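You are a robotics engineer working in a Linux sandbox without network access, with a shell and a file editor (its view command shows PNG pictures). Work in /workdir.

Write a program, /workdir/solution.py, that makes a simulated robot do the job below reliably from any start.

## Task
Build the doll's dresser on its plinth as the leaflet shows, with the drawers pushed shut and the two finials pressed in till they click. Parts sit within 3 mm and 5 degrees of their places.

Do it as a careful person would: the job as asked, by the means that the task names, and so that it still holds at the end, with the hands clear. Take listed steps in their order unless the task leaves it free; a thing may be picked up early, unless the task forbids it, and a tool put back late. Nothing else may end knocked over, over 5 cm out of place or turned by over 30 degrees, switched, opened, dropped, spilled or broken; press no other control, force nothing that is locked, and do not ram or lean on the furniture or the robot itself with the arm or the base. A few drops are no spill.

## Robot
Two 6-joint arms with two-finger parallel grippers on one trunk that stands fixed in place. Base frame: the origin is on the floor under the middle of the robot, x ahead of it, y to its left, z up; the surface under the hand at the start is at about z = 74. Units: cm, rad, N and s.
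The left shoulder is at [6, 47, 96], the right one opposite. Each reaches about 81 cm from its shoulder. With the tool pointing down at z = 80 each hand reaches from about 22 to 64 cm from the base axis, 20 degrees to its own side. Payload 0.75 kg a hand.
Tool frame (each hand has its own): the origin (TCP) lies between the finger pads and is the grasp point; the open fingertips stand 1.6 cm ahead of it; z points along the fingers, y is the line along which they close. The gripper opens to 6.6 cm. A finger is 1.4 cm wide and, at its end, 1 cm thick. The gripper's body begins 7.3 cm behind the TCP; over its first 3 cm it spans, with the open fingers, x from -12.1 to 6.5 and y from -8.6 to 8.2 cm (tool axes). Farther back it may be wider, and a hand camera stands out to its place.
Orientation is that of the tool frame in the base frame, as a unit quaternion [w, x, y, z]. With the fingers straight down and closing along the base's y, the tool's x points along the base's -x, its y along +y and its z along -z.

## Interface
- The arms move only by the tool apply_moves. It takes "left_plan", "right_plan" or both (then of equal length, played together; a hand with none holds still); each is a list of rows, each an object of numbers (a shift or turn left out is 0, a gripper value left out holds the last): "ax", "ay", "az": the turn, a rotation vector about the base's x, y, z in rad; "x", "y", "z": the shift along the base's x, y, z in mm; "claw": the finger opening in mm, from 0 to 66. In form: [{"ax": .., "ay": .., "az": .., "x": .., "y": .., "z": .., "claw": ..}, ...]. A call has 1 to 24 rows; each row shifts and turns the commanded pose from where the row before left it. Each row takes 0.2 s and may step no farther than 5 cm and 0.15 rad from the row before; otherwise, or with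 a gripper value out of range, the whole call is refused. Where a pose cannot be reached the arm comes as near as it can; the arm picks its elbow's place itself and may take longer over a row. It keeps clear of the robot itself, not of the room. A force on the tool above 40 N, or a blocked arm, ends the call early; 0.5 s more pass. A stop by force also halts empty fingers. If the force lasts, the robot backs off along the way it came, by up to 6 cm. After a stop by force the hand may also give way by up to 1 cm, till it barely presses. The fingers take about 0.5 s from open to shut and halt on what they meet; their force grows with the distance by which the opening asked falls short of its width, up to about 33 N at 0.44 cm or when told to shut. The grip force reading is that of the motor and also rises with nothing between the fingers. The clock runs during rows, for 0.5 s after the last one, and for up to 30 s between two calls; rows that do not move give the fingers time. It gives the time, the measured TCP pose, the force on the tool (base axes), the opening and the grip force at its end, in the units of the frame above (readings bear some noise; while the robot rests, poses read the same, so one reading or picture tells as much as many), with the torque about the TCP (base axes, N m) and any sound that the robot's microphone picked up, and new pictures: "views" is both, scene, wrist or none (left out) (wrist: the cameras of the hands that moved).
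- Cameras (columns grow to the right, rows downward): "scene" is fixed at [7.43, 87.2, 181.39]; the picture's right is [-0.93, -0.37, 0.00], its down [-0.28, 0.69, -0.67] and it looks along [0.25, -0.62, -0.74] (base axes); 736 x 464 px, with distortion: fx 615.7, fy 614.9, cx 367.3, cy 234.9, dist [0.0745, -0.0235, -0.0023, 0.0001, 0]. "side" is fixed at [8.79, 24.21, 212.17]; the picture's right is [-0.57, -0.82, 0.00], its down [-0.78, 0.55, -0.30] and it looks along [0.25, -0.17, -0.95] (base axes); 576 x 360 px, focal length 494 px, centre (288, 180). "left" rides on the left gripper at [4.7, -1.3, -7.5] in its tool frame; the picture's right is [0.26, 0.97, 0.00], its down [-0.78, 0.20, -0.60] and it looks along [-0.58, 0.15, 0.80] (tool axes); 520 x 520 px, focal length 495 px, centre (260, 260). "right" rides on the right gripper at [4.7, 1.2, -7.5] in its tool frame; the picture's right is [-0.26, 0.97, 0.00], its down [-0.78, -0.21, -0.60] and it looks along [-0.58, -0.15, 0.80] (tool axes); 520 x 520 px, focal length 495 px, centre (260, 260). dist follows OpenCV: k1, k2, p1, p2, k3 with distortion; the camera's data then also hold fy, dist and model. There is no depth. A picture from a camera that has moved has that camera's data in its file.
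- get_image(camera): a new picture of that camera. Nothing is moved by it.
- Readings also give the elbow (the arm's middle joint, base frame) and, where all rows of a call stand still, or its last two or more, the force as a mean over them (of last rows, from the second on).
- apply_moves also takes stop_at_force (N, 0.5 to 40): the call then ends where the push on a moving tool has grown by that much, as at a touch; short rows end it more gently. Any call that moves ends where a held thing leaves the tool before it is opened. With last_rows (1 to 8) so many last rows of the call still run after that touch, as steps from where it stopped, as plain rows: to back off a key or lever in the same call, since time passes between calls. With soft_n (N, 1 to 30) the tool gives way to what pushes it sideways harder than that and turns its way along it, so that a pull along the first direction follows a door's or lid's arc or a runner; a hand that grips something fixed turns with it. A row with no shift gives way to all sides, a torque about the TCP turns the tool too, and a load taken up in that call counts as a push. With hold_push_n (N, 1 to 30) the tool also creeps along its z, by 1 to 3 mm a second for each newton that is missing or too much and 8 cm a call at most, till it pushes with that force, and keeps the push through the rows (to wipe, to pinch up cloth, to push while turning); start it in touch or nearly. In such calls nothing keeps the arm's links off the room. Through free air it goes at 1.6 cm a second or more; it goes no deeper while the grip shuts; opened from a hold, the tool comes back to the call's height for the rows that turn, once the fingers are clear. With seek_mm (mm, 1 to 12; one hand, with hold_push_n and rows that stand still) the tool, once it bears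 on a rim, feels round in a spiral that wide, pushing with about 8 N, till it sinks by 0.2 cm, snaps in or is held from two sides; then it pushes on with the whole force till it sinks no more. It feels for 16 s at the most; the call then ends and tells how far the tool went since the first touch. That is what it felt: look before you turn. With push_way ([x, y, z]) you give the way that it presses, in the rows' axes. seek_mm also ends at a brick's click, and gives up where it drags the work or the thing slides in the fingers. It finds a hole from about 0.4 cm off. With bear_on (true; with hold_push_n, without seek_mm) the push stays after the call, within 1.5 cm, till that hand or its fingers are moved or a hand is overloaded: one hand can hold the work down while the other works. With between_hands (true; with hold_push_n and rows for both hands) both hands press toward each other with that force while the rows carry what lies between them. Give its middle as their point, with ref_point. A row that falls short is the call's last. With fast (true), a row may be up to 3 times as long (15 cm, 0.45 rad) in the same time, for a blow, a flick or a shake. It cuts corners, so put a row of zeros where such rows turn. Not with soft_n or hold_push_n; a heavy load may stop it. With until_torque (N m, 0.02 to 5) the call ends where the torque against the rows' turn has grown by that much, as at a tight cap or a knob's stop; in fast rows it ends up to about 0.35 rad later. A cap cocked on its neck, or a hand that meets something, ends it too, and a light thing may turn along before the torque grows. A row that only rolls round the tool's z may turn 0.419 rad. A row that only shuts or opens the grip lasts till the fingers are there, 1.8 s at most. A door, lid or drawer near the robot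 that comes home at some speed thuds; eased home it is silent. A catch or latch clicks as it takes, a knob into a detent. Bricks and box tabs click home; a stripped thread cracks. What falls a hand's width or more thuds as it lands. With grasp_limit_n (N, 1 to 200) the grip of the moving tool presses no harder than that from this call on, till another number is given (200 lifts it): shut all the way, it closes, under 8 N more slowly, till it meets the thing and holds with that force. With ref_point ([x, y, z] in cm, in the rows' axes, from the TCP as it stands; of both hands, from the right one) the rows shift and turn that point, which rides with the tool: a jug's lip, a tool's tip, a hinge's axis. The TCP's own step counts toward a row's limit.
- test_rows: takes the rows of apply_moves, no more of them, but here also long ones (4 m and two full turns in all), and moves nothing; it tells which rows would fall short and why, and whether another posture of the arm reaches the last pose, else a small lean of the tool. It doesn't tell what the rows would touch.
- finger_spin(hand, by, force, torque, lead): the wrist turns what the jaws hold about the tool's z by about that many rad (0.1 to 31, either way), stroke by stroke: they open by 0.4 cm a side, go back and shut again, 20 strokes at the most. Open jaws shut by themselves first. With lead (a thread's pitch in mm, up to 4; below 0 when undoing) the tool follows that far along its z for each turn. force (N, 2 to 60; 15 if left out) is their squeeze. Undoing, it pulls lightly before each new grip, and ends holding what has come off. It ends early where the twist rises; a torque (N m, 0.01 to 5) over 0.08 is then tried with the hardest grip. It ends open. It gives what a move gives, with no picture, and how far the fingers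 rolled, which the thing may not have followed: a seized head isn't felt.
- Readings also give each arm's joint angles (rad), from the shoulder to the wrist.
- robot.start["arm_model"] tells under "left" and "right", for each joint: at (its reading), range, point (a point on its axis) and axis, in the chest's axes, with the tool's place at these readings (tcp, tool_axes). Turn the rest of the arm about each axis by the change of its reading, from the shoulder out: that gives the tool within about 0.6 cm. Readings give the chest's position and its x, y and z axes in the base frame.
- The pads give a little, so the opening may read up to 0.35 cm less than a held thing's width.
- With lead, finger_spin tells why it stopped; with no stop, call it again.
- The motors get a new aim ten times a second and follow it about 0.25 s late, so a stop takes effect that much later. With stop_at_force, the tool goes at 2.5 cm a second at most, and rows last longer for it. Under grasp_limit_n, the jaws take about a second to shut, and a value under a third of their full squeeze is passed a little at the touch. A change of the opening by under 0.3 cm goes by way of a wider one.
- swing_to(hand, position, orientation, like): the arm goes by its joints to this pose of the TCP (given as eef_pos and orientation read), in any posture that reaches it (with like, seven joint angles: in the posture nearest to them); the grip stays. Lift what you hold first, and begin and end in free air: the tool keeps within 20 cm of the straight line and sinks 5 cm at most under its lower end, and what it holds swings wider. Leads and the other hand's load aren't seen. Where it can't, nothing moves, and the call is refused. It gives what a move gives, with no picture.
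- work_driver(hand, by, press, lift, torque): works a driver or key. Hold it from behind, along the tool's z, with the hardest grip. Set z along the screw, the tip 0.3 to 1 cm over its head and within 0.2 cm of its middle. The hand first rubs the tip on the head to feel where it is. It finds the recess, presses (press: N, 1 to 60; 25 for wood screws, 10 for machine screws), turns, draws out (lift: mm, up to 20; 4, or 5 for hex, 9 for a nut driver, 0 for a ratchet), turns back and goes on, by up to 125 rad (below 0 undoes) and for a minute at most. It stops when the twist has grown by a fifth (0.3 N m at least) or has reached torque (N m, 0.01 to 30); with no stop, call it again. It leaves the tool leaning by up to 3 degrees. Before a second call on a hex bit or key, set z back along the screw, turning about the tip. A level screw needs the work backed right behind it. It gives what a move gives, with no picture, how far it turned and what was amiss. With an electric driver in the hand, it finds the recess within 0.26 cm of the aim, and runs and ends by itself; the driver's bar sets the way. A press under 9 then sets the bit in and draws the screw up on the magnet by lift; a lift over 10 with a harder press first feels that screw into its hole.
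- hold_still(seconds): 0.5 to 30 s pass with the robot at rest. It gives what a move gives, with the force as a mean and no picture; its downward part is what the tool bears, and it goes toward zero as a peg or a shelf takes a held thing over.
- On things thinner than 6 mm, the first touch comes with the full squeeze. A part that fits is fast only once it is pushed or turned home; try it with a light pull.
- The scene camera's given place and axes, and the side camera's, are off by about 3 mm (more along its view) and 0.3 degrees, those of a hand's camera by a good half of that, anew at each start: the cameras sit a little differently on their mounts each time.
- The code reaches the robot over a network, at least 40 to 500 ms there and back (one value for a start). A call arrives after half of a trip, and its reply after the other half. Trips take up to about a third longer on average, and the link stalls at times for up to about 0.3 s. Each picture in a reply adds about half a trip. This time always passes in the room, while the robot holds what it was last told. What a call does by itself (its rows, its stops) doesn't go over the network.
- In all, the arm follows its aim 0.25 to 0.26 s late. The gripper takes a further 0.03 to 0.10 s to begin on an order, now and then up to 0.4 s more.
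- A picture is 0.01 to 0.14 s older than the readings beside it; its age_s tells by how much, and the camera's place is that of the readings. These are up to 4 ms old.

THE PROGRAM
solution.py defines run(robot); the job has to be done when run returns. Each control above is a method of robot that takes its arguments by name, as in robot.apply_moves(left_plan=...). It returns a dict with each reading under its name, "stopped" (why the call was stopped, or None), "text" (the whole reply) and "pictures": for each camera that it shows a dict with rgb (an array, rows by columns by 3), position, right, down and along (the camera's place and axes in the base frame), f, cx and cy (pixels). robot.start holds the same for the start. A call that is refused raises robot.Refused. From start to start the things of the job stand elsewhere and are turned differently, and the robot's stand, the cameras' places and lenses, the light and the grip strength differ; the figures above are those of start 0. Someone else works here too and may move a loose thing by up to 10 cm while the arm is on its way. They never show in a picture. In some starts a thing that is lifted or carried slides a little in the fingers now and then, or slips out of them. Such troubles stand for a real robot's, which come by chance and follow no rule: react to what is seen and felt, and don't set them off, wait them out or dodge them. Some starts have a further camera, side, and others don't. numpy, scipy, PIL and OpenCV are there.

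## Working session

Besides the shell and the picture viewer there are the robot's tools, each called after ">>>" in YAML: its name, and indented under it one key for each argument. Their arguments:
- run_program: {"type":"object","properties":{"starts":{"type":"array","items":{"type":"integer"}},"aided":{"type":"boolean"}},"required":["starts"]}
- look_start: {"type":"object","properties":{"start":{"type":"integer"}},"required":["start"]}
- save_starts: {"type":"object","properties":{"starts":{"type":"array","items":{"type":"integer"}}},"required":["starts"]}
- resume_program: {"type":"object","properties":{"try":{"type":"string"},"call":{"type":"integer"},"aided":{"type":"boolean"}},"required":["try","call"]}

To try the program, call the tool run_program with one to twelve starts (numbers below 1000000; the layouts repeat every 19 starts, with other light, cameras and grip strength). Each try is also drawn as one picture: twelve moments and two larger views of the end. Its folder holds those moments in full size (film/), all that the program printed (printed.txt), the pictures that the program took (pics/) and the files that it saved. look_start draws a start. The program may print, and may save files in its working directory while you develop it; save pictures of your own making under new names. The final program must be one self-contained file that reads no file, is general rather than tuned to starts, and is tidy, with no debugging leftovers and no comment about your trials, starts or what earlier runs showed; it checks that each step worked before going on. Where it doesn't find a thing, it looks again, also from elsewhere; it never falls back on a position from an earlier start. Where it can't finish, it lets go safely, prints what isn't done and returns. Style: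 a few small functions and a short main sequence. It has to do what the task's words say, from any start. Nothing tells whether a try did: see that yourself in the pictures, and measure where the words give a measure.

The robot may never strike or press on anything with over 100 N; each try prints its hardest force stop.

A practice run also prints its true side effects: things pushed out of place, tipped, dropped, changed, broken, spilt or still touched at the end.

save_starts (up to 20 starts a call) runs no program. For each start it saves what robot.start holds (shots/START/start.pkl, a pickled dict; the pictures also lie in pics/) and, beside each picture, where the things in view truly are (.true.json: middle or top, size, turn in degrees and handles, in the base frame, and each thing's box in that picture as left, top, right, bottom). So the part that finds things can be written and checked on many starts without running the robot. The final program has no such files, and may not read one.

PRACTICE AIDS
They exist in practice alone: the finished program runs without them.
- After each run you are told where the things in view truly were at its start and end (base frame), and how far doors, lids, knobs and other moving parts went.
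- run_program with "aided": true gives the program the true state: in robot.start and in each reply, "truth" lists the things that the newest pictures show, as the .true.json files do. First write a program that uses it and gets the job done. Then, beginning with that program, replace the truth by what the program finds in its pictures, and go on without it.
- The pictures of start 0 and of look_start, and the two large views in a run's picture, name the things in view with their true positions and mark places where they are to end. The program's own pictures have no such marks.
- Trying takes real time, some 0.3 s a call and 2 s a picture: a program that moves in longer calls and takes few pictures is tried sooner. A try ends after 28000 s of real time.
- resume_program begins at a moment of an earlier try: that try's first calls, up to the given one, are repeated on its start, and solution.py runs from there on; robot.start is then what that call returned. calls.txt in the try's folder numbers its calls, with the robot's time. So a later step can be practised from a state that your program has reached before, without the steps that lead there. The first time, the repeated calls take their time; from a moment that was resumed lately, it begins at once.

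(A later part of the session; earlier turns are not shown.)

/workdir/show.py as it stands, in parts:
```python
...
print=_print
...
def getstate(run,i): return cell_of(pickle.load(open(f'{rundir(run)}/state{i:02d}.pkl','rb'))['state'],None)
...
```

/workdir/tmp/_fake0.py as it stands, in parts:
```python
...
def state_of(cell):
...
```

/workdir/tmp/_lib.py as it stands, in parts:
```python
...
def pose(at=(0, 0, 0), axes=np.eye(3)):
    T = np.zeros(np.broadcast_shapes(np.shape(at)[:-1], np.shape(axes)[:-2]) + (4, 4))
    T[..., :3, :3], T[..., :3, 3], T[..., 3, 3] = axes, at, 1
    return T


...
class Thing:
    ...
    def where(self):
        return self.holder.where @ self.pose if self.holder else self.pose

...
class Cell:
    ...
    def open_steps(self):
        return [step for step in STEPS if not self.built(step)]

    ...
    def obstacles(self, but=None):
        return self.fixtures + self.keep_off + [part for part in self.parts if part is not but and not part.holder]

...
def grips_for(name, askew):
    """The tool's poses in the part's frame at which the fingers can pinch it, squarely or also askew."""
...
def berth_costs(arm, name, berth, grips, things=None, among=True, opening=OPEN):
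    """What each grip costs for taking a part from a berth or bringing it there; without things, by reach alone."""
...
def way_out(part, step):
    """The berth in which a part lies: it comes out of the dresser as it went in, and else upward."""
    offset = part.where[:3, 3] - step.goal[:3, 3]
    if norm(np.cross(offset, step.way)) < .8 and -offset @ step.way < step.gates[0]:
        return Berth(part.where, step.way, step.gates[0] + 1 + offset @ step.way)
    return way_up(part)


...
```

```bash
cd /workdir; cat src/a_math.py src/c_things.py src/d_arm.py
```

```text
"""Builds the doll's dresser. Units: cm, rad, N. Poses are 4 x 4 matrices in the kit's frame:
origin on the mat under the plinth, x towards the dresser's back, y to the left, z up."""
import collections
import contextlib
import functools
import itertools
import re

import cv2
import numpy as np
from scipy.linalg import block_diag
from scipy.sparse.csgraph import dijkstra
from scipy.spatial.transform import Rotation

inv, norm = np.linalg.inv, np.linalg.norm
X, Y, Z = np.eye(3)
dice = np.random.default_rng(0)


class Mishap(Exception):
    """A step went otherwise than planned; it is begun again from what the cameras show."""


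# ---------------------------------------------------------------- poses

def pose(at=(0, 0, 0), axes=np.eye(3)):
    T = np.zeros(np.broadcast_shapes(np.shape(at)[:-1], np.shape(axes)[:-2]) + (4, 4))
    T[..., :3, :3], T[..., :3, 3], T[..., 3, 3] = axes, at, 1
    return T


def shift(x=0, y=0, z=0):
    return pose((x, y, z))


def rotation(axis, angle):
    cross, angle = np.cross(np.eye(3), axis), np.asarray(angle)[..., None, None]
    return np.eye(3) + np.sin(angle) * cross + (1 - np.cos(angle)) * (cross @ cross)


def turn(axis, degrees):
    return pose(axes=rotation(axis, np.radians(degrees)))


def moved(T, step):
    """T shifted by step[:3] and turned about its own origin by the rotation vector step[3:]."""
    return pose(T[..., :3, 3] + step[..., :3], Rotation.from_rotvec(step[..., 3:]).as_matrix() @ T[..., :3, :3])


def step_to(A, B):
    """The step for which moved(A, step) is B."""
    return np.r_[B[:3, 3] - A[:3, 3], Rotation.from_matrix(B[:3, :3] @ A[:3, :3].T).as_rotvec()]


def place(T, points):
    return np.asarray(points) @ np.swapaxes(T[..., :3, :3], -1, -2) + (T[:, None, :3, 3] if T.ndim > 2 else T[:3, 3])


def unit(v):
    return v / np.maximum(norm(v, axis=-1, keepdims=True), 1e-9)


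def spread(*sigmas):
    return np.diag(np.square(sigmas, dtype=float))


def lots(weights, count):
    """So many random indices, each about as often as its weight asks for."""
    sums = np.cumsum(weights, dtype=float)
    return np.searchsorted(sums, (np.arange(count) + dice.random(count)) / count * sums[-1])


# ---------------------------------------------------------------- things and steps

IN_PLACE = spread(.07, .07, .05, .015, .015, .012)
WOBBLY = spread(.09, .22, .05, .035, .02, .015)
IN_HOLDER = spread(.12, .12, .03, .02, .015, .02)
ON_MAT = spread(.5, .5, .04, .015, .015, .12)
ASTRAY = spread(.8, .8, .8, .15, .15, .15)
LET_GO = spread(.2, .2, .2, .04, .04, .04)
GRIPPED = spread(.2, .06, .2, .02, .06, .02)
ASKEW = spread(.6, .3, .6, .15, .15, .15)


class Thing:
    """Its pose is in the kit's frame or, while an arm holds it, in that tool's.
    Before each look it is believed to be at home, with the covariance doubt."""

    def __init__(self, name, at, doubt=None, holder=None):
        self.name, self.goal, self.width, self.redness, self.clicked = name, None, None, 0, False
        self.edges_in_view = self.edges_found = 0
        self.expect(at, doubt, holder)

    def expect(self, at, doubt, holder=None):
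        self.pose, self.home, self.doubt, self.holder = at, at, doubt, holder

    def adopt(self, other):
        self.pose, self.edges_found, self.edges_in_view = other.pose, other.edges_found, other.edges_in_view

    @property
    def lying(self):
        return self.doubt is ON_MAT

    @property
    def shape(self):
        return SHAPES[self.name]

    @property
    def where(self):
        return self.holder.where @ self.pose if self.holder else self.pose

    @property
    def enough_edges(self):
        return min(20, 2.7 * norm(self.shape.high - self.shape.low))

    @property
    def seen(self):
        return self.edges_found > max(.6 * self.enough_edges, .45 * self.edges_in_view)

    @property
    def clearly_seen(self):
        return self.edges_found > max(self.enough_edges, .62 * self.edges_in_view)

    @property
    def missed(self):
        return self.edges_in_view > 1.5 * self.enough_edges and self.edges_found < .35 * self.edges_in_view

    @property
    def merit(self):
        return 3 * self.edges_found - self.edges_in_view

    def fits_better_than(self, other):
        """Whether this pose of a thing is clearly the truer; it needs more edges if none speak against the other."""
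        shares = [thing.edges_found / (thing.edges_in_view + 4) for thing in (self, other)]
        refuted = other.edges_in_view - other.edges_found > self.enough_edges / 2
        return self.merit > other.merit + self.enough_edges * (.5 if refuted else 4) and shares[0] > shares[1] + .1

    def twists(self):
        return np.kron(np.eye(2), self.holder.where[:3, :3] if self.holder else np.eye(3))

    def from_home(self):
        return step_to(self.home, self.pose)

    def nudge(self, step):
        self.pose = moved(self.pose, step)


HOLDERS = [("plinth", 0, 0, .7), ("drawer shelf", -3.5, -18.2, 1.1), ("worktop", 5.2, -18.2, 1.3),
           ("back panel", 6.8, 25.5, 8.5), ("cornice", -11, -18.2, 1.3),
           *[("cupboard side", -16.35, y, 4.6) for y in (12.5, 17.2, 21.9)],
           *[("rack side", -16.6, y, 5.1) for y in (27, 31.5)],
           *[("plate shelf", x, y, 1.1) for x, y in ((-17.5, -18.2), (.9, 21.5))],
           *[("finial", x, -30.8, 1.84) for x in (.5, 6)]]
DRAWERS = ["red drawer", "blue drawer"]
KIT = collections.Counter([name for name, *_ in HOLDERS] + 2 * DRAWERS)

# A part goes in along `way` and meets its mates at each gate, a distance before its goal.
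# One that is slid in is aimed `high`, since it would tip its mates by bearing down on them, and is
# let go `short` of the goal. A fingertip can push it home at `spot` on the part, with about `force`.
Step = collections.namedtuple("Step", "name goal way mates gates spot force short high", defaults=(1.5, 0, 0))
STEPS = [
    *[Step("cupboard side", shift(-.35, y, 4.9), -Z, "plinth", [.9], (.8, 0, 3.5)) for y in POSTS],
    Step("drawer shelf", shift(-.35, 0, 4.92), X, "cupboard side", [4.5, 2.25], (-2.25, 1.6, 0), 0, 1.45, .08),
    Step("worktop", shift(0, 0, 8.9), -Z, "cupboard side", [.9], (-.4, 0, .5)),
    Step("back panel", shift(2.235, 0, 8.9), -Z, "worktop", [9, 4.8, .95], (0, 0, 8.5)),
    *[Step(name, shift(-.95, y, z), X, "cupboard side", [4.55], (-2.85, 0, 0), 0, 1.8, .08)
      for name, z in (("red drawer", 2.93), ("blue drawer", 6.75)) for y in (-3.1, 3.1)],
    *[Step("rack side", shift(.8, y, 13.4), -Z, "worktop", [.9], (0, 0, 4.9)) for y in POSTS[::2]],
    *[Step("plate shelf", shift(.8, 0, z), X, "rack side", [2.4, 1.2], (-1.2, 0, 0), 0, .65, .07) for z in (12.15, 14.95)],
    Step("cornice", shift(.8, 0, 17.9), -Z, "rack side", [.9], (0, 0, .5)),
    *[Step("finial", shift(.8, y, 19.16), -Z, "cornice", [.85], (0, 0, 1.6), 4) for y in (4, -4)],
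]

# ---------------------------------------------------------------- arms

UPPER_ARM, FOREARM, HAND = np.array([5.955, 0, 30]), 30, 19.98
JOINT_RANGE = np.array([(-2.9, -1.7, .45, -2.9, .25, -2.9), (2.9, 1.22, 2.75, 2.9, 1.95, 2.9)])
JOINT_STOPS = np.array([(-3, -1.725, .2, -3, .15, -3), (3, 1.245, 2.85, 3, 2.05, 3)])
STIFFNESS = np.array([5000, 26500, 22000, 1000, 4300, 900])
SAG_BY_LEVER = np.array([0, 1.85, 1.5, 9, 5.5, 0]) * 1e-4
FRICTION = np.array([5.3, 3.3, 4, 1.3, 1.2, 3.6]) * 1e-3
DRIFT = spread(.004, .006, .006, .012, .012, .012, .1, .1, .1)
OPEN, EMPTY = 6.6, .15


class Arm:
    """error: what to add to the six joint readings and to the shoulder's place to get the true ones.
    order: the joint angles last asked for, from which the soft joints rest off by sag, friction and trim.
    trim: what is learnt from the misses, in a lasting part and one for the present posture.
    snags: the tool's poses at which the hand has met something unforeseen."""

    def __init__(self, robot, name, kit):
        start, self.robot, self.name, self.kit = robot.start, robot, name, kit
        self.sign = -1 if name == "left" else 1
        self.base = inv(kit) @ shift(*start["chest position"]) @ shift(6, -47 * self.sign)
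        self.error = self.home = np.zeros(9)
        self.doubt = spread(.015, .015, .02, .05, .05, .05, .6, .6, .6)
        self.other, self.order, self.trim, self.snags, self.clicked = None, None, np.zeros((2, 6)), [], False
        self.read(start)
        mount = inv(kit @ self.where) @ camera_pose(start["pictures"][name])
        self.camera = Thing("camera", mount, spread(.15, .15, .2, .003, .003, .003), self)

    def read(self, reply):
        """Takes in the coarse joint readings, refined by the finer one of the tool's place."""
        coarse = np.delete(reply[self.name + "_joint angles"], 2)
        axes, places, T = self.chain(coarse)
        off = place(inv(self.kit), reply[self.name + "_eef_pos"]) + self.error[6:] - T[:3, 3]
        self.reading = coarse + np.linalg.pinv(np.cross(axes, T[:3, 3] - places).T) @ off
        self.opening = reply[self.name + "_opening"]
        self.where = self.tool(self.angles)

    @property
    def calibrated(self):
        return self.camera.pose is not self.camera.home

    @property
    def angles(self):
        return self.reading + self.error[:6]

    def chain(self, q):
        """The axes and places of the six joints at the angles q, and the tool's pose."""
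        R, at = self.base[:3, :3], self.base[:3, 3] + self.error[6:] + np.zeros(np.shape(q)[:-1] + (3,))
        axes, places = [], []
        links = (0 * Z, UPPER_ARM, FOREARM * Z, 0 * Z, 0 * Z, HAND * Z)
        for j, (axis, link) in enumerate(zip((self.sign * Z, Y, Y, self.sign * Z, Y, self.sign * Z), links)):
            R = R @ rotation(axis, q[..., j])
            axes.append(R @ axis)
            places.append(at)
            at = at + R @ link
        return np.stack(axes, -2), np.stack(places, -2), pose(at, R)

    def tool(self, q):
        return self.chain(q)[2]

    def solve(self, T):
        """The joint angles that bring the tool to T; not numbers where there are none."""
        T = inv(shift(*self.error[6:]) @ self.base) @ T
        x, y, z = np.moveaxis(T[..., :3, 3] - HAND * T[..., :3, 2], -1, 0)
        upper, kink = norm(UPPER_ARM), np.arctan2(UPPER_ARM[0], UPPER_ARM[2])
        bend = np.arccos(np.clip((x * x + y * y + z * z - upper ** 2 - FOREARM ** 2) / (2 * upper * FOREARM), -1, 1))
        waist = np.arctan2(y, x)
        lean = np.arctan2(np.hypot(x, y), z) - np.arctan2(FOREARM * np.sin(bend), upper + FOREARM * np.cos(bend))
        W = rotation(Y, -lean - bend) @ rotation(Z, -waist) @ T[..., :3, :3]
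        q = np.stack([self.sign * waist, lean - kink, bend + kink, self.sign * np.arctan2(W[..., 1, 2], W[..., 0, 2]),
                      np.arccos(np.clip(W[..., 2, 2], -1, 1)), self.sign * np.arctan2(W[..., 2, 1], -W[..., 2, 0])], -1)
        return np.where(((q > JOINT_STOPS[0]) & (q < JOINT_STOPS[1])).all(-1, keepdims=True), q, np.nan)

    def twists(self):
        """How the tool shifts and turns with each of the nine errors."""
        axes, places, T = self.chain(self.angles)
        return np.c_[np.c_[np.cross(axes, T[:3, 3] - places), axes].T, np.eye(6, 3)]

    def from_home(self):
        return self.error - self.home

    def nudge(self, step):
        self.error = self.error + step
        self.where = self.tool(self.angles)

    def parts(self):
        """What the cameras may see of this hand."""
        fingers = [Thing((name, side), shift(y=side * self.opening / 2), holder=self)
                   for name in ("fingertip", "finger") for side in (-1, 1)]
        return fingers + [Thing("hand", np.eye(4), holder=self)]

    def sag(self, q):
        """How far the arm's weight turns each joint from its order."""
        axes, places, T = self.chain(q)
        hand = T[..., None, :3, :] @ (-.8, 0, -10, 1) - places
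        forearm, upper_arm = [(places[..., [j], :] - places) * (np.arange(6) < j)[:, None] for j in (3, 2)]
        return SAG_BY_LEVER * (np.cross(1.1 * hand + forearm + upper_arm, -Z) * axes).sum(-1)

    def at_ease(self):
        """The order under which the joints stay where they are and push nowhere."""
        return self.reading - self.sag(self.angles) - self.trim.sum(0)

    def get_in_step(self):
        """Makes the standing order known again, as it is not at the start or after a stop."""
        if self.order is None:
            order = self.at_ease()
            T = self.kit @ shift(*-self.error[6:]) @ self.tool(order)
            try:
                self.read(self.robot.swing_to(
                    hand=self.name, position=T[:3, 3].tolist(), like=np.insert(order, 2, 0).tolist(),
                    orientation=np.roll(Rotation.from_matrix(T[:3, :3]).as_quat(), 1).tolist()))
                self.order = order
            except self.robot.Refused:
                self.order = self.reading

    def rows(self, orders):
        """The rows of apply_moves that lead from the standing order through these."""
        poses, rows = self.kit @ self.tool(np.vstack([self.order, orders])), []
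        for A, B in zip(poses, poses[1:]):
            step = step_to(A, B)
            count = int(max(norm(step[:3]) / 4.9, norm(step[3:]) / .145)) + 1
            row = step * (10, 10, 10, 1, 1, 1) / count
            rows += [dict(zip(("x", "y", "z", "ax", "ay", "az"), row.tolist()))] * count
        return rows

    def snag(self, what):
        self.order, self.trim = None, self.trim * [[1], [0]]
        self.snags.append(self.where)
        return Mishap(f"the {self.name} arm {what}")

    def dislike(self, T):
        """What tool poses cost for being like those at which the hand has snagged."""
        return sum(3 * np.exp(-np.square((T - snag)[:, :3] / (.35, .35, .35, 6)).sum((1, 2))) for snag in self.snags)

    def send(self, orders, opening=None, wait=1, **options):
        """Fingers that are to close do so at once, fingers that are to open only at the end."""
        self.get_in_step()
        rows = self.rows(orders) + [{"x": 0}] * wait
        if opening is not None:
            first = 0 if opening < self.opening else len(rows) - wait - 1
            rows[first:] = [dict(row, claw=10 * opening) for row in rows[first:]]
        for part in np.array_split(rows, (len(rows) + 23) // 24):
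            before, self.order = self.reading, None
            reply = self.robot.apply_moves(**{self.name + "_plan": list(part)}, **options)
            self.read(reply)
            self.other.read(reply)
            self.clicked |= bool(re.search("heard.*(snap|click)", reply["text"]))
            self.doubt = self.doubt + DRIFT * norm((self.reading - before) * (1, 1, 1, .5, .5, .5))
            if reply["stopped"] or "out of reach" in reply["text"]:
                raise self.snag(f"stopped: {reply['stopped'] or 'out of reach'}")
        self.order = orders[-1]

    def follow(self, path, force=None, opening=None):
        """Moves through true joint angles, a row each, leading each joint by its friction.
        With a force, it ends pushing so; without, it is in free air and learns its trim."""
        path, rows = np.vstack([self.angles, path]), np.arange(len(path))
        heading = np.clip((path[np.minimum(rows + 3, len(rows))] - path[np.maximum(rows - 4, 0)]) / .002, -1, 1)
        sag = self.sag(path[1:])
        self.trim[1] *= np.exp(-norm(path[-1] - path[0]) / .4)
        orders = path[1:] - self.error[:6] - sag - self.trim.sum(0) + (FRICTION + .4 * abs(sag)) * heading
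        if force is not None:
            orders += (rows[:, None] + 1) / len(rows) * (force @ self.twists()[:3, :6]) / STIFFNESS
        self.send(orders, opening)
        if norm(step_to(self.where, self.tool(path[-1]))[:3]) > 1.5:
            raise self.snag("was held up")
        if force is None:
            miss = np.clip(self.angles - path[-1], -.012, .012)
            self.trim = self.trim + [.1 * miss * (abs(heading[-1]) == 1), .4 * miss]

    def line(self, pace, T, *onward):
        """The joint path of a straight move to T, in rows of about pace, and of a row to each onward pose."""
        step = step_to(self.where, T)
        count = int(max(norm(step[:3]), 12 * norm(step[3:])) / pace) + 2
        path = self.solve(np.array([moved(self.where, step * share) for share in eased(count)] + [*onward]))
        path = np.vstack([path[:-1][np.isfinite(path[:-1, 0])], path[-1]])
        if not (abs(np.diff(np.vstack([self.angles, path]), axis=0)) < .5).all():
            raise Mishap(f"the {self.name} arm cannot go straight there")
        return path

    def go(self, T, opening=None):
        self.follow(self.line(.7, T), opening=opening)

    def slide(self, T, force=0 * Z):
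        """Moves slowly and straight while in touch with something."""
        self.follow(self.line(.3, T), force)

    def weave(self, T):
        """Slides along x to T, swaying sideways and up and down, so that edges that bear on each other slip past."""
        step, phases = step_to(self.where, T), np.linspace(0, 2 * np.pi, 46)
        poses = [shift(0, .21 * np.sin(2 * a), .19 * np.sin(4.5 * a)) @ moved(self.where, step * min(a / 2.5, 1)) for a in phases]
        self.follow(self.line(.3, *poses), 0 * Z)

    def run_up(self, T, way, within, opening=None, length=.65):
        """Comes to T along way, and again till the readings show the tool on that line."""
        for attempt in range(5):
            self.follow(self.line(.5, *[shift(*-way * length * k) @ T for k in (1, .7, .4, .15, 0)]), opening=opening)
            miss, opening = step_to(self.where, T), None
            if norm(miss[:3]) > (.65 if attempt else 1):
                raise self.snag("does not get there")
            if norm(np.r_[np.cross(miss[:3], way), 4 * miss[3:]]) < within * (1 + attempt / 5):
                return

    def grip(self, opening, **options):
        self.send([self.at_ease()], opening, wait=4, **options)


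def eased(count):
    share = np.arange(1, count + 1) / count
    return share - np.sin(2 * np.pi * share) / (2 * np.pi) * .5
```

```bash
cd /workdir; cat src/g_room.py; cat tmp/t96.py; cat tmp/t98.py
```

```text
# ---------------------------------------------------------------- keeping clear

BODY_BALLS = np.array([*[(-.4, y, -8.6, 2.9) for y in (-6, -3, 0, 3, 6)], (-9, 0, -11.3, 4), (-5, 0, -11.5, 2.6),
                       (-1, 0, -12, 3.8), (0, 0, -16, 3.8), (0, 0, -20, 4)])
RAIL_RIM = np.array([(x, y, z) for x, z in ((3, -7.7), (3, -8.7), (3, -9.7), (-2.9, -7.7), (-2.9, -9.7))
                     for y in np.linspace(-8, 8, 15)])
FINGER_BALLS = np.array([(0, .45, 1, .85), (0, .45, -.3, .9), (.1, 1.3, -2.2, 1.9), (-.4, 1.6, -5.3, 2.8)])
FINGER_POINTS = np.vstack([skin((-.65, .65, 0, .9, -.5, 1.6), .55), skin((-1.15, 1.35, .25, 2.3, -2.7, -1.1), .7),
                           skin((-2.7, 1.6, .25, 2.9, -4.3, -3.4), .9)])


def on_both_fingers(rows, opening):
    """Points or balls of one finger, for both fingers at each opening."""
    half = np.asarray(opening, float)[..., None, None] / 2 * np.eye(rows.shape[1])[1]
    return np.concatenate([rows + half, (rows + half) * (1, -1, 1, 1)[:rows.shape[1]]], -2)


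def hand_balls(arm, T, opening, fingers=FINGER_BALLS):
    """The middles and radii of balls that cover the hand at each tool pose."""
    body = np.vstack([BODY_BALLS, (5.3, 1.4 * arm.sign, -8.2, 1.5)])
    balls = np.concatenate([np.broadcast_to(body, (len(T), *body.shape)),
                            on_both_fingers(fingers, np.broadcast_to(opening, len(T)))], 1)
    return place(T, balls[..., :3]), balls[0, :, 3]


def link_balls(places):
    shoulder, elbow, wrist = places[:, 1], places[:, 2], places[:, 4]
    balls = [shoulder + k * (elbow - shoulder) for k in (.35, .55, .8, 1)] + [elbow + k * (wrist - elbow) for k in np.arange(1, 7) / 7]
    return np.stack(balls, 1), np.array([6] * 4 + [4.5] * 6)


def arm_balls(arm, q, opening, load=None, **fingers):
    _, places, T = arm.chain(np.reshape(q, (-1, 6)))
    pieces = [hand_balls(arm, T, opening, **fingers), link_balls(places)]
    if load:
        points = skin(np.ravel([load.shape.low, load.shape.high], "F"), 2.5)
        pieces.append((place(T @ load.pose, points), np.zeros(len(points))))
    return np.concatenate([middles for middles, _ in pieces], 1), np.concatenate([radii for _, radii in pieces])


def ball_gaps(first, second):
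    """The gap between each set of balls of the first and each of the second."""
    (a, a_radii), (b, b_radii) = first, second
    flat_a, flat_b = np.float32(a.reshape(-1, 3)), np.float32(b.reshape(-1, 3))
    squares = np.square(flat_a).sum(1)[:, None] + np.square(flat_b).sum(1) - 2 * flat_a @ flat_b.T
    distances = np.sqrt(np.maximum(squares, 0)).reshape(*a.shape[:2], *b.shape[:2])
    return ((distances - np.float32(b_radii)).min(3) - a_radii[:, None]).min(1)


def room(points, radii, things, far=3):
    """For each set of balls, the gap to the nearest of the things' boxes."""
    radii, flat = np.broadcast_to(radii, points.shape[:2]).ravel(), np.float32(points.reshape(-1, 3))
    gaps, axes = np.full(len(flat), float(far)), flat.T.copy()
    for thing in things:
        corners, near = place(thing.where, thing.shape.starts), np.arange(len(flat))
        for axis in (2, 1, 0):
            near = near[abs(axes[axis, near] - (corners[:, axis].max() + corners[:, axis].min()) / 2)
                        < np.ptp(corners[:, axis]) / 2 + far + radii[near]]
        local = place(inv(thing.where), flat[near]).T.copy()
        for box in thing.shape.boxes if len(near) else ():
            out = abs(local - box.mean(1)[:, None]) - np.diff(box) / 2
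            distance = np.sqrt(np.square(np.maximum(out, 0)).sum(0)) + np.minimum(out.max(0), 0)
            gaps[near] = np.minimum(gaps[near], distance - radii[near])
    return gaps.reshape(points.shape[:2]).min(1)


FINE_FINGERS = np.vstack([np.c_[FINGER_POINTS, np.zeros(len(FINGER_POINTS))], FINGER_BALLS[-1:]])


def room_for_arm(arm, q, opening, things):
    """The gap between the arm and the things, or the arm's own links, at each posture."""
    if not len(q):
        return np.zeros(0)
    points, radii = arm_balls(arm, q, opening, fingers=FINE_FINGERS)
    hand, links = points[:, :len(BODY_BALLS) + 1], points[:, -10:-3]
    own = norm(hand[:, :, None] - links[:, None], axis=3) - radii[:hand.shape[1], None] - radii[-10:-3]
    points, radii = np.hstack([points, place(arm.tool(q), RAIL_RIM)]), np.r_[radii, [.6] * len(RAIL_RIM)]
    return np.minimum(room(points, radii, things), own.min((1, 2)) + 1)


def strain(q):
    """What a posture costs for being near the joints' limits."""
    margin = np.minimum(q - JOINT_RANGE[0], JOINT_RANGE[1] - q)
    return np.where(margin > 0, 8 * np.square(np.maximum(.35 - margin, 0)), np.inf).sum(-1)


def tightness(gap, least, enough):
    return np.where(gap < least, np.inf, 2 * np.square(np.maximum(1 - gap / enough, 0)))


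def way_through(cell, arm, goal, opening, narrows=0):
    """Joint waypoints from where the arm is to goal that keep clear of everything, or None.
    The gap that the way has at an end must widen from narrows cm off that end on."""
    load, other, opening = cell.load(arm), arm.other, min(arm.opening, OPEN if opening is None else opening)
    things = cell.obstacles() + [part for part in cell.parts if part.holder is other]
    in_the_way = arm_balls(other, other.angles, other.opening)

    def gaps(q):
        found = np.minimum(room_for_arm(arm, q, opening, things), ball_gaps(arm_balls(arm, q, opening, load), in_the_way)[:, 0] - 1.4)
        return np.minimum(found, room(place(arm.tool(q) @ load.pose, load.shape.points), 0, things)) if load else found

    if not ball_gaps(arm_balls(arm, goal, opening, load), in_the_way).item() > .7:
        return None
    ends = np.array([arm.angles, goal])
    end_gaps, end_places = np.minimum(gaps(ends), 2), arm.tool(ends)[:, :3, 3]

    def clear(q):
        from_ends = np.maximum(norm(arm.tool(q)[:, None, :3, 3] - end_places, axis=2) - narrows, 0)
        return gaps(q) > np.minimum((end_gaps - .25 + .2 * from_ends).min(1), 2)

    def sweep(a, b):
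        return abs(a - b) @ (55, 55, 40, 15, 20, 8)

    lifts = [shift(-back, 0, up) for back in (0, 4, 10) for up in (0, 3, 7, 13, 20)][1:]
    lifts += [turn(Z, way) @ shift(out, 0, up) @ turn(Z, -way) for way in range(0, 360, 60) for out, up in ((2, 4), (4, 10))]
    near = [arm.solve(np.array([lift @ T for lift in lifts] + [T @ shift(z=-k) for k in (3, 7)])) for T in arm.tool(ends)]
    raised = [np.r_[q[0], lean, bend, q[3:]] for q in ends for lean in (.3, -.1, -.5) for bend in (1.2, 1.6)]
    anywhere = ends[0] + dice.random((80, 1)) * (ends[1] - ends[0]) + dice.normal((0, -.25, .1, 0, 0, 0), .25, (80, 6))
    nodes = np.vstack(near + [raised, anywhere])
    nodes = nodes[np.isfinite(strain(nodes))]
    nodes = np.vstack([ends, nodes[clear(nodes)]])
    lengths, failures, checked = sweep(nodes[:, None], nodes) + 6, np.zeros(len(nodes)), set()
    for _ in range(250):
        before = dijkstra(lengths + (lengths > 0) * failures ** 2, indices=1, return_predecessors=True)[1]
        if before[0] < 0:
            break
        route = [0]
        while route[-1] != 1:
            route.append(before[route[-1]])
        for a, b in set(zip(route, route[1:])) - checked:
            if not clear(np.linspace(nodes[a], nodes[b], int(lengths[a, b] / 1.3))).all():
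                lengths[a, b] = lengths[b, a] = 0
                failures[[a, b]] += 1
                break
            checked.add((a, b))
        else:
            return nodes[route]


def travel(cell, arm, goal, opening=None):
    """Takes an arm through free air to the joint angles goal; after setbacks also slowly by a narrow way."""
    for narrows in sorted({0, 5 * cell.setbacks}):
        if (waypoints := way_through(cell, arm, goal, opening, narrows)) is not None:
            break
    else:
        raise Mishap(f"no free way for the {arm.name} arm")
    pace, path = (1, .04) if narrows else (2.2, .09) if cell.load(arm) else (3.5, .12), []
    for a, b in zip(waypoints, waypoints[1:]):
        poses = arm.tool(np.linspace(a, b, 9))
        length = sum(abs(step_to(A, B)) for A, B in zip(poses, poses[1:]))
        count = int(1.4 * max(norm(length[:3]) / pace[0], norm(length[3:]) / pace[1], abs(b - a).max() / .2)) + 2
        path += [a + share * (b - a) for share in eased(count)] + [b]
    arm.follow(path, opening=opening)


RESTING = np.array([.3, -.35, 1.9, 0, 1.5, .3])


def go_to_work(cell, arm, poses, opening=None):
    """Takes an arm to the first of the poses in which it will work; an idle other arm makes room first."""
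    other, postures = arm.other, arm.solve(np.array(poses))
    if not np.isfinite(postures).all():
        raise Mishap(f"that is out of the {arm.name} arm's reach")
    gap = ball_gaps(arm_balls(arm, postures, OPEN, cell.load(arm)), arm_balls(other, other.angles, OPEN)).min()
    if not cell.load(other) and (gap < 4.5 or way_through(cell, arm, postures[0], opening) is None):
        travel(cell, other, RESTING)
    travel(cell, arm, postures[0], opening)


def viewpoint(cell, arm, target, from_side, distances, beside=None, keenness=2):
    """Joint angles from which the arm's camera sees target past the balls beside, preferably from from_side."""
    choices = np.array(list(itertools.product(range(0, 360, 15), range(10, 90, 12), range(0, 360, 45), distances)))
    bearing, rise, roll, distance = choices.T
    cameras = shift(*target) @ turn(Z, bearing) @ turn(Y, 90 + rise) @ turn(Z, roll) @ pose(-distance[:, None] * Z)
    q = arm.solve(cameras @ inv(arm.camera.pose))
    cost = strain(q) + distance / 8 + .3 * abs(np.nan_to_num(q) - arm.angles).sum(1)
    cost += keenness * norm(cameras[:, :3, 2] + unit(from_side), axis=1)
    reached = np.isfinite(cost)
    if beside and reached.any():
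        cost[reached] += tightness(ball_gaps(arm_balls(arm, q[reached], OPEN), beside).min(1), 3.8, 8)
    best = np.argsort(cost)[:min(500, np.isfinite(cost).sum())]
    cost = cost[best] + tightness(room_for_arm(arm, q[best], OPEN, cell.obstacles()), 2, 3)
    if beside and len(best):
        marks = target + 2.5 * np.vstack([0 * Z, np.eye(3), -np.eye(3), 2 * Y, -2 * Y])
        rays = marks[:, None] + np.linspace(.05, .9, 12)[:, None] * (cameras[best, None, None, :3, 3] - marks[:, None])
        blocked = ball_gaps((rays.reshape(-1, 12, 3), np.zeros(12)), (beside[0][:1], beside[1])) < 0
        cost += 4 * blocked.reshape(len(best), -1).mean(1)
    if not np.isfinite(cost).any():
        raise Mishap(f"no view for the {arm.name} camera")
    return q[best[cost.argmin()]]

"""find, then store cell for planning"""
import sys,time,os; sys.path.insert(0,'/workdir')
from show import *
cases=pickle.load(open('tmp/cases.pkl','rb'))
sel=sys.argv[1:]
for run,n,name,at,yaw,tilt,known in cases:
    if f'{run[-2:]}:{n}' not in sel: continue
    f=f'tmp/found_{run[-2:]}_{n}.pkl'
    if not os.path.exists(f):
        c,views=getlook(run,n)
        c.parts=[p for p in c.parts if not ((p.lying or p.doubt is ASTRAY) and (p.name==name and (norm(p.where[:3,3]-at)<8 or p.name not in DRAWERS)))]
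        old=list(c.parts); KIT.clear(); KIT.update(p.name for p in c.parts); KIT[name]+=1
        c.search(); pickle.dump(state_of(c),open(f,'wb'))
    c=cell_of(pickle.load(open(f,'rb')),None); part=c.parts[-1]; c.setbacks=1
    step=next(s for s in c.open_steps if s.name==name)
    t=time.time(); txt=''
    for askew in (False,True):
        p=plan(c,part,step,askew); txt+=f' plan {p.cost:.1f} {type(p.then).__name__}'
        if np.isfinite(p.cost): txt+=f" {p.leg.arm.name} w{p.leg.width} z{(part.where@p.leg.tool)[:3,2].round(2)}"; break
    else:
        txt+=f' aside {plan_aside(c,part).cost:.1f}'
    print(f'{run[-2:]}:{n}',name,part.where[:3,3].round(1),yaw,tilt,f'{time.time()-t:.0f}s',txt,flush=True)
import sys,time,os; sys.path.insert(0,'/workdir')
from show import *
for a in sys.argv[1:]:
    c=cell_of(pickle.load(open(f"tmp/found_{a.replace(':','_')}.pkl",'rb')),None); part=c.parts[-1]; c.setbacks=1
    step=next(s for s in c.open_steps if s.name==part.name); known=c.parts
    print(a,part.name,part.pose[:3].round(2).tolist())
    for thing in known[:-1]:
        gap=room(place(part.where,part.shape.points)[None],0,[thing],5)[0]
        if gap<4 and thing.goal is None:
            c.parts=known; aside=plan_aside(c,thing).cost
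            c.parts=[p for p in known if p is not thing]
            print('   without',thing.name,f'gap {gap:.1f} aside {aside:.1f}',[f'{plan(c,part,step,k).cost:.1f}' for k in (False,True)],flush=True)
    c.parts=[part]; print('   alone',[f'{plan(c,part,step,k).cost:.1f}' for k in (False,True)],flush=True)
```

```bash
cd /workdir; export OMP_NUM_THREADS=1 OPENBLAS_NUM_THREADS=1; cat src/b_shapes.py | sed -n 1,227p
```

```text
# ---------------------------------------------------------------- shapes

WOOD, WHITE, BROWN, GREEN, TEAL, RED, BLUE, GOLD, BLACK, PALE = np.array([
    (240, 205, 155), (250, 245, 230), (115, 75, 52), (72, 112, 80), (85, 150, 140),
    (175, 56, 48), (66, 100, 180), (235, 180, 30), (40, 38, 40), (215, 205, 200)], float)
POSTS = (-6.2, 0, 6.2)


def rectangle(x, y, half_x, half_y):
    return [(x + a * half_x, y + b * half_y) for a, b in ((-1, -1), (1, -1), (1, 1), (-1, 1))]


def circle(x, y, radius):
    return [(x + radius * np.cos(a), y + radius * np.sin(a)) for a in np.arange(12) * np.pi / 6]


def bevelled(corners):
    """An outline in which each corner given as (x, y, bevel) is cut off."""
    xy = np.array([c[:2] for c in corners], float)
    outline = []
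    for corner, here, before, after in zip(corners, xy, np.roll(xy, 1, 0), np.roll(xy, -1, 0)):
        outline += [here + corner[2] * unit(p - here) for p in (before, after)] if len(corner) > 2 else [here]
    return outline


def ring(outline, z):
    return np.c_[np.array(outline, float), np.full(len(outline), z)]


def band(low, high, colour):
    """The faces between two rings. A face is (its rings, its colour)."""
    return [([np.array([low[i - 1], low[i], high[i], high[i - 1]])], colour) for i in range(len(low))]


def board(corners, z0, z1, colour=WOOD, top=None, bottom=None, holes=()):
    """The faces of an outline raised from z0 to z1. A hole is (outline, upper bevel, lower bevel)."""
    outline = bevelled(corners)
    faces = band(ring(outline, z0), ring(outline, z1), colour)
    upper, lower = [ring(outline, z1)], [ring(outline, z0)[::-1]]
    for hole, above, below in holes:
        hole = np.array(hole)[::-1]
        rings = [ring(hole + wider * np.sign(hole - hole.mean(0)), z)
                 for wider, z in ((below, z0), (0, z0 + below), (0, z1 - above), (above, z1))]
        for low, high, shade in zip(rings, rings[1:], (.8, .55, .8)):
            faces += band(low, high, colour * shade) if high[0, 2] > low[0, 2] else []
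        upper.append(rings[-1])
        lower.append(rings[0][::-1])
    return faces + [(upper, colour if top is None else top), (lower, colour if bottom is None else bottom)]


def turned_on_lathe(profile, colour):
    rings = [ring(circle(0, 0, radius), z) for z, radius in profile]
    faces = [face for low, high in zip(rings, rings[1:]) for face in band(low, high, colour)]
    return faces + [([rings[0][::-1]], colour), ([rings[-1]], colour)]


def placed_faces(T, faces):
    return [([place(T, r) for r in rings], colour) for rings, colour in faces]


def box_faces(box, colour, top=None):
    x0, x1, y0, y1, z0, z1 = box
    return board([(x0, y0), (x1, y0), (x1, y1), (x0, y1)], z0, z1, colour, top)


def centred(x, y, half_x, half_y, z0, z1):
    return x - half_x, x + half_x, y - half_y, y + half_y, z0, z1


def skin(box, spacing):
    """Points all over the surface of a box (x0, x1, y0, y1, z0, z1)."""
    low, high = np.reshape(box, (3, 2)).T
    steps = [np.linspace(a, b, int(np.ceil((b - a) / spacing)) + 1) for a, b in zip(low, high)]
    points = np.array(list(itertools.product(*steps)))
    return points[(np.isclose(points, low) | np.isclose(points, high)).any(1)]


class Shape:
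    """Flat coloured faces for the cameras, and boxes for the planner.
    On a round shape, the faces of one colour form one patch with no edges in it."""

    def __init__(self, faces, boxes=(), is_round=False):
        self.rings, self.is_round = [rings for rings, _ in faces], is_round
        self.colours = np.array([colour for _, colour in faces])
        self.patches = (self.colours == self.colours[:, None]).all(2).argmax(1) if is_round else np.arange(len(faces))
        self.areas = np.array([np.cross(r[0], np.roll(r[0], -1, 0)).sum(0) / 2 for r in self.rings])
        self.normals = unit(self.areas)
        self.anchors = np.array([r[0][0] for r in self.rings])
        self.starts = np.vstack([r for rings in self.rings for r in rings])
        self.ends = np.vstack([np.roll(r, -1, 0) for rings in self.rings for r in rings])
        self.face_of = np.concatenate([np.full(len(r), i) for i, rings in enumerate(self.rings) for r in rings])
        self.low, self.high = self.starts.min(0), self.starts.max(0)
        self.boxes = np.reshape(boxes, (-1, 3, 2)).astype(float)

    def points(self):
        return np.vstack([skin(box, 1) for box in self.boxes])

    @property
    def flips(self):
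        """No turn, and the half turns that leave the outer measures as they are."""
        middle = shift(*(self.low + self.high) / 2)
        return middle @ np.array([np.eye(4), *[turn(axis, 180) for axis in (X, Y, Z)]]) @ inv(middle)

    def on_faces(self, count):
        """Random points on the faces, the normal of each times the area that it stands for, and its colour."""
        sizes = norm(self.areas, axis=1)
        faces = lots(sizes, count)
        points = np.array([dice.uniform(self.rings[i][0].min(0), self.rings[i][0].max(0)) for i in faces])
        solid = (abs(points[:, None] - self.boxes.mean(2)) < np.ptp(self.boxes, axis=2) / 2 + .2).all(2).any(1)
        return points[solid], self.normals[faces[solid]] * sizes.sum() / count, self.colours[faces[solid]]

    def on_edges(self, count):
        """Random points on the edges, the normal of each one's face, and the stretch of edge that it stands for."""
        sides = (self.ends - self.starts) * (not self.is_round)
        edges = lots(norm(sides, axis=1), count)
        points = self.starts[edges] + dice.random((count, 1)) * sides[edges]
        return points, self.normals[self.face_of[edges]], unit(sides[edges]) * norm(sides, axis=1).sum() / count


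def block_shape(colour, *boxes):
    return Shape([face for box in boxes for face in box_faces(box, colour)], boxes)


def notch(at, mouth, half=.33):
    return [(mouth, at + half, .15), (0, at + half), (0, at - half), (mouth, at - half, .15)]


def upright_shape(depth, height, foot, head, notches):
    """A side: half its depth and height, the spans of its two tenons, the heights of its notches."""
    tip = height + .9
    corners = [(-depth, -height), (foot[0], -height), (foot[0], -tip, .15), (foot[1], -tip, .15),
               (foot[1], -height), (depth, -height), (depth, height), (head[1], height), (head[1], tip, .15),
               (head[0], tip, .15), (head[0], height), (-depth, height)]
    corners += [corner for at in notches for corner in notch(at, -depth, .34)]
    boxes = [centred(0, 0, depth, .3, -height, height), (*foot, -.3, .3, -tip, 0), (*head, -.3, .3, 0, tip)]
    return Shape(placed_faces(turn(X, 90), board(corners, -.3, .3)), boxes)


def shelf_shape(depth, notches):
    corners = [(-depth, -7.1), (depth, -7.1)] + [c for at in notches for c in notch(at, depth)[::-1]]
    return Shape(board(corners + [(depth, 7.1), (-depth, 7.1)], -.28, .28), [centred(0, 0, depth, 7.1, -.28, .28)])


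def slab_shape(depth, length, height, top, holes):
    return Shape(board(rectangle(0, 0, depth, length), -height, height, top=top, holes=holes),
                 [centred(0, 0, depth, length, -height, height)])


def drawer_shape(colour):
    front, floor = centred(-1.4, 0, .2, 2.75, -1.53, 1.53), centred(.7, 0, 1.9, 2.45, -1.53, -1.23)
    outline = [(-1.2, -2.75), (2.9, -2.75, .2), (2.9, 2.75, .2), (-1.2, 2.75)]
    walls = board(outline + [(-1.2, 2.45), (2.6, 2.45), (2.6, -2.45), (-1.2, -2.45)], -1.53, 1.53)
    knob = turned_on_lathe([(-2.85, .45), (-2.8, .56), (-2.68, .64), (-2.3, .64), (-2.18, .5), (-2.18, .3), (-1.6, .3)], WOOD)
    boxes = [front, floor, (2.6, 2.9, -2.75, 2.75, -1.53, 1.53), centred(-2.25, 0, .65, .65, -.65, .65)]
    boxes += [centred(.85, y, 2.05, .15, -1.53, 1.53) for y in (-2.6, 2.6)]
    return Shape(box_faces(front, colour) + walls + box_faces(floor, .7 * WOOD) + placed_faces(turn(Y, 90), knob),
                 boxes)


def panel_shape():
    corners = [(*corner, .15) for corner in rectangle(0, 0, 8.5, 5.5)]
    return Shape(placed_faces(turn(Y, 90), board(corners, -.25, .25, top=TEAL, bottom=TEAL)),
                 [centred(0, 0, .25, 5.5, -8.5, 8.5)])


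def finial_shape():
    head = turned_on_lathe([(-.76, .7), (-.52, .7), (-.37, .44), (.04, .7), (.91, .7), (1.6, .15)], GOLD)
    return Shape(head + turned_on_lathe([(-1.6, .17), (-1.4, .3), (-.76, .3)], WOOD),
                 [centred(0, 0, .6, .6, -.76, 1.5), centred(0, 0, .28, .28, -1.6, 0)], is_round=True)


def mat_shape():
    """The mat with the tray and the holders that are fixed to it."""
    mat = (-21, 9, -34, 34, -1.8, 0)
    holders = [centred(0, 0, 3.73, 7.92, 0, .78), centred(6.8, 25.5, .87, 6.13, 0, 2.18)]
    holders += [centred(-16.5, y, 1.95, .95, 0, 1.1) for y in (12.5, 17.2, 21.9)]
    holders += [centred(-16.6, y, 1.35, .95, 0, 1.1) for y in (27, 31.5)]
    holders += [centred(x, -30.8, .95, .95, 0, 1.1) for x in (.5, 6)]
    holders += [centred(x, y + side, depth, .4, 0, .8) for x, y, depth, apart in (
        (-17.55, -18.2, 1.05, 3.2), (-11, -18.2, 1.5, 5.45), (-3.2, -18.2, 1.8, 3.2), (5.25, -18.2, 2.35, 3.2),
        (.85, 21.5, 1.05, 3.2)) for side in (-apart, apart)]
    return Shape(box_faces(mat, .7 * WOOD, GREEN) + [f for box in holders for f in box_faces(box, BROWN)],
                 [mat] + holders)


def finger_ring(z):
    """The corners of a finger's section at z in the tool's frame; y counts from where it touches a held thing."""
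    x0, x1, y0, y1 = [np.interp(z, (-7.3, -4.8, -3.6, 1.64), column) for column in (
        (-2.3, -3, -2.05, -.16), (1.9, 2.6, 1.82, .835), (.55, .55, .52, 0), (2.9, 2.9, 2.68, .207))]
    return ring([(x0, y0), (x1, y0), (x1, y1), (x0, y1)], z)


def finger_shape(side, *heights):
    rings = [(finger_ring(z) * (1, side, 1))[::side] for z in heights]
    faces = [face for low, high in zip(rings, rings[1:]) for face in band(low, high, BLACK)]
    return Shape(faces + [([rings[-1]], BLACK)])


GROOVE = rectangle(2.235, 0, .28, 5.53)
SHAPES = {
    "mat": mat_shape(),
    "plinth": slab_shape(2.9, 7.1, .7, WOOD, [(rectangle(-.5, y, 1.32, .32), .11, 0) for y in POSTS]
                         + [(GROOVE, .11, 0)]),
    "cupboard side": upright_shape(2.25, 3.5, (-1.45, 1.15), (-1.75, -.35), [.025]),
    "drawer shelf": shelf_shape(2.25, POSTS),
    "worktop": slab_shape(2.9, 7.3, .5, WHITE, [(rectangle(-1.4, y, .72, .32), 0, .11) for y in POSTS]
                          + [(rectangle(.8, y, .72, .32), .11, 0) for y in POSTS[::2]] + [(GROOVE, .11, 0)]),
    "back panel": panel_shape(),
    "red drawer": drawer_shape(RED),
    "blue drawer": drawer_shape(BLUE),
    "rack side": upright_shape(1.2, 4, (-.7, .7), (-.5, .5), [1.55, -1.25]),
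    "plate shelf": shelf_shape(1.2, POSTS[::2]),
    "cornice": slab_shape(1.85, 7.3, .5, WHITE, [(rectangle(0, y, .52, .32), 0, .11) for y in POSTS[::2]]
                          + [(circle(0, y, .32), 0, 0) for y in (-4, 4)]),
    "finial": finial_shape(),
    "table": block_shape(PALE, (-24, 40, -55, 55, -8, -1.8)),
    "leaflet": block_shape(PALE, (0, 30, -37, 17, 0, 40)),
    "platform": block_shape(BLACK, (-30, 19, -65, 65, 60, 83.5)),
    "hand": block_shape(BLACK, (-3.1, 3, -7.8, 7.8, -9.8, -7.3), (-11.7, 2, -3, 3, -13.5, -9.1),
                        (-3.5, 3.5, -3.5, 3.5, -23, -13), (4.5, 6.1, -2.2, 2.2, -9, -7.7)),
    **{("fingertip", side): finger_shape(side, -1.5, 1.64) for side in (-1, 1)},
    **{("finger", side): finger_shape(side, -7.3, -4.8, -3.6, -1.5) for side in (-1, 1)},
}
```

```bash
cd /workdir; cat show.py; ls runs/024_start100 | head -50; tail -30 runs/024_start100/log.txt | cut -c1-200
```

```text
"""show.py RUN n1 n2 ... : overlays of looks (after fit); -b before; -r raw"""
from lib import *
import glob
exec(open('/workdir/dev/log.py').read().split('_look, _photo')[0])
print=_print
def rundir(r): return sorted(glob.glob(f'/workdir/runs/{r}*'))[0]
def getlook(run,n,key='after'):
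    d=pickle.load(open(f'{rundir(run)}/look{n:03d}.pkl','rb')); c=cell_of(d[key],None)
    arms=[a for name in d['arms'] for a in c.arms if a.name==name]
    views=[View(dict(rgb=cv2.imdecode(j,1),f=f,cx=260,cy=260),a.camera) for j,f,a in zip(d['jpg'],d['f'],arms)]
    c.views=views
    return c,views
def getstate(run,i): return cell_of(pickle.load(open(f'{rundir(run)}/state{i:02d}.pkl','rb'))['state'],None)
if __name__=='__main__':
    a=sys.argv[2:]; ns=[int(x) for x in a if x[0]!='-']; ims=[];lab=[]; k=2 if '-2' in a else 1
    for n in ns:
        c,views=getlook(sys.argv[1],n,'before' if '-b' in a else 'after')
        for v in views:
            ims.append(np.rot90(up(v.rgb,k),2) if '-r' in a else overlay(v,c.scenery(),k)); lab.append(f'{n}{v.camera.holder.name[0]}')
    sheet('a',ims,min(len(ims),3 if k==1 else 2),lab)
calls.txt
film
film.png
log.txt
look001.pkl
look002.pkl
look003.pkl
look004.pkl
look005.pkl
look006.pkl
look007.pkl
look008.pkl
look009.pkl
look010.pkl
look011.pkl
look012.pkl
look013.pkl
look014.pkl
look015.pkl
look016.pkl
look017.pkl
look018.pkl
look019.pkl
look020.pkl
look021.pkl
look022.pkl
look023.pkl
look024.pkl
look025.pkl
look026.pkl
look027.pkl
look028.pkl
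look029.pkl
look030.pkl
look031.pkl
look032.pkl
look033.pkl
look034.pkl
look035.pkl
look036.pkl
look037.pkl
look038.pkl
look039.pkl
look040.pkl
look041.pkl
look042.pkl
look043.pkl
look044.pkl
look045.pkl
look046.pkl
[502 1266s] press plate shelf 0.0
[506 1272s]  look91 l +0.3 +0.3 +0.2|+0.0 -0.0 +0.1 r +0.3 -0.0 -0.5|+0.0 +0.1 +0.1 all 1307/1386
[506 1272s]      plate shelf 284/308 togo 0.74 off -7.8 +0.0 -0.4|+0.0 -0.5 +0.1 changed -0.0 +0.1 -0.1|+0.0 -0.5 +0.0 true-est -0.2 -0.0 -0.1 yaw 0 tilt 0
[507 1276s]        r move +18.8 +0.8 +1.5 miss +0.4 +0.5 +1.4|+0.1 +0.0 +0.2 F [-4.7, -9.7, 4.1] open 0.0/17.7 
[508 1278s]        r move -0.4 -0.5 -1.4 miss +0.8 -0.5 -0.5|-0.2 -0.2 +0.0 F [-6.1, -10.4, 4.5] open 0.0/16.8 
[509 1280s]        r move +14.5 +0.4 +0.8 miss -0.7 +0.5 +0.8|+0.0 -0.1 +0.0 F [-5.8, -11.1, 4.0] open 0.0/17.3 
[510 1282s]        r move -10.0 -0.0 +0.0 miss -0.3 +0.6 -1.2|-0.1 -0.2 +0.0 F [6.3, 11.6, -7.0] open 0.0/17.0 
[511 1284s]        r move -23.3 -1.0 +0.6 miss -0.5 -0.1 -0.6|+0.1 +0.1 -0.2 F [5.1, 11.5, -6.8] open 3.52/0.1 
[513 1284s]  look92 l -0.1 +0.1 +0.0|+0.0 +0.0 +0.0 r -0.3 +0.2 +0.1|+0.0 +0.0 +0.1 all 1220/1297
[513 1284s]      plate shelf 190/218 togo -0.00 off -0.4 +0.0 -0.4|+0.1 +0.0 +0.1 changed -0.4 +0.0 -0.4|+0.1 +0.0 +0.1 true-est +0.4 -0.0 -0.1 yaw 0 tilt 0
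[513 1284s] === STEP 13 plate shelf
[513 1284s] PRINT Trying again: the plate shelf cannot be brought to its place as it lies.
[513 1284s] recover 
[513 1284s] PRINT Trying again: the plate shelf cannot be brought to its place as it lies.
[513 1284s] recover 
[518 1337s] PRINT Trying again: the plate shelf cannot be brought to its place as it lies.
[518 1337s] recover 
[520 1370s] PRINT Trying again: the plate shelf cannot be brought to its place as it lies.
[520 1370s] recover 
[522 1403s] PRINT Trying again: the plate shelf cannot be brought to its place as it lies.
[522 1403s] recover 
[524 1436s] PRINT Trying again: the plate shelf cannot be brought to its place as it lies.
[524 1436s] recover 
[526 1469s] PRINT Trying again: the plate shelf cannot be brought to its place as it lies.
[526 1469s] recover 
[528 1502s] PRINT Trying again: the plate shelf cannot be brought to its place as it lies.
[528 1502s] stand_clear 
[528 1502s] recover 
[532 1538s] PRINT Not done: plate shelf, cornice, finial, finial.
[532 1538s] real 2809 cpu 748
```

```bash
cd /workdir; export OMP_NUM_THREADS=1 OPENBLAS_NUM_THREADS=1; cat > tmp/t115.py <<'E'
import sys,time,os; sys.path.insert(0,'/workdir')
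from show import *
c=getstate('024_start100',13); c.setbacks=1
part=[p for p in c.parts if p.name=='plate shelf' and p.goal is None][0]
print(part.pose.round(2), part.lying)
pickle.dump(state_of(c),open('tmp/found_100_13.pkl','wb'))
step=c.open_steps[0]
print([(p.name,p.where[:3,3].round(1)) for p in c.parts if p.goal is None])
for askew in (False,True):
    berth=way_out(part,step); grips=grips_for(part.name,askew)
    for arm in c.arms:
        r=berth_costs(arm,part.name,berth,grips)
        full=berth_costs(arm,part.name,berth,grips,c.obstacles(but=part))
        only=berth_costs(arm,part.name,berth,grips,c.obstacles(but=part)[:2])
        print(askew,arm.name,len(r),np.isfinite(r).sum(),np.isfinite(full).sum(),np.isfinite(only).sum())
print([t.name for t in c.obstacles(but=part)])
E
python3 tmp/t115.py; ls runs/024_start100/film; ls runs/024_start100/pics | tail -5
```

```text
[[  0.92   0.16   0.37 -15.17]
 [ -0.15   0.99  -0.06 -12.9 ]
 [ -0.37  -0.     0.93   0.77]
 [  0.     0.     0.     1.  ]] True
[('cornice', array([-11. , -18.2,   1.3])), ('finial', array([  0.5, -30.8,   1.8])), ('finial', array([  6. , -30.8,   1.8])), ('plate shelf', array([-15.2, -12.9,   0.8]))]
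False left 1684 330 0 0
False right 1684 621 0 0
True left 15124 2800 0 0
True right 15124 5634 0 0
['mat', 'table', 'platform', 'leaflet', 'plinth', 'drawer shelf', 'worktop', 'back panel', 'cornice', 'cupboard side', 'cupboard side', 'cupboard side', 'rack side', 'rack side', 'plate shelf', 'finial', 'finial', 'red drawer', 'red drawer', 'blue drawer', 'blue drawer']
00_0s.png
01_64s.png
02_103s.png
03_172s.png
04_240s.png
05_336s.png
06_479s.png
07_665s.png
08_880s.png
09_1087s.png
10_1272s.png
11_1538s.png
561_right.png
567_left.json
567_left.png
568_right.json
568_right.png
```

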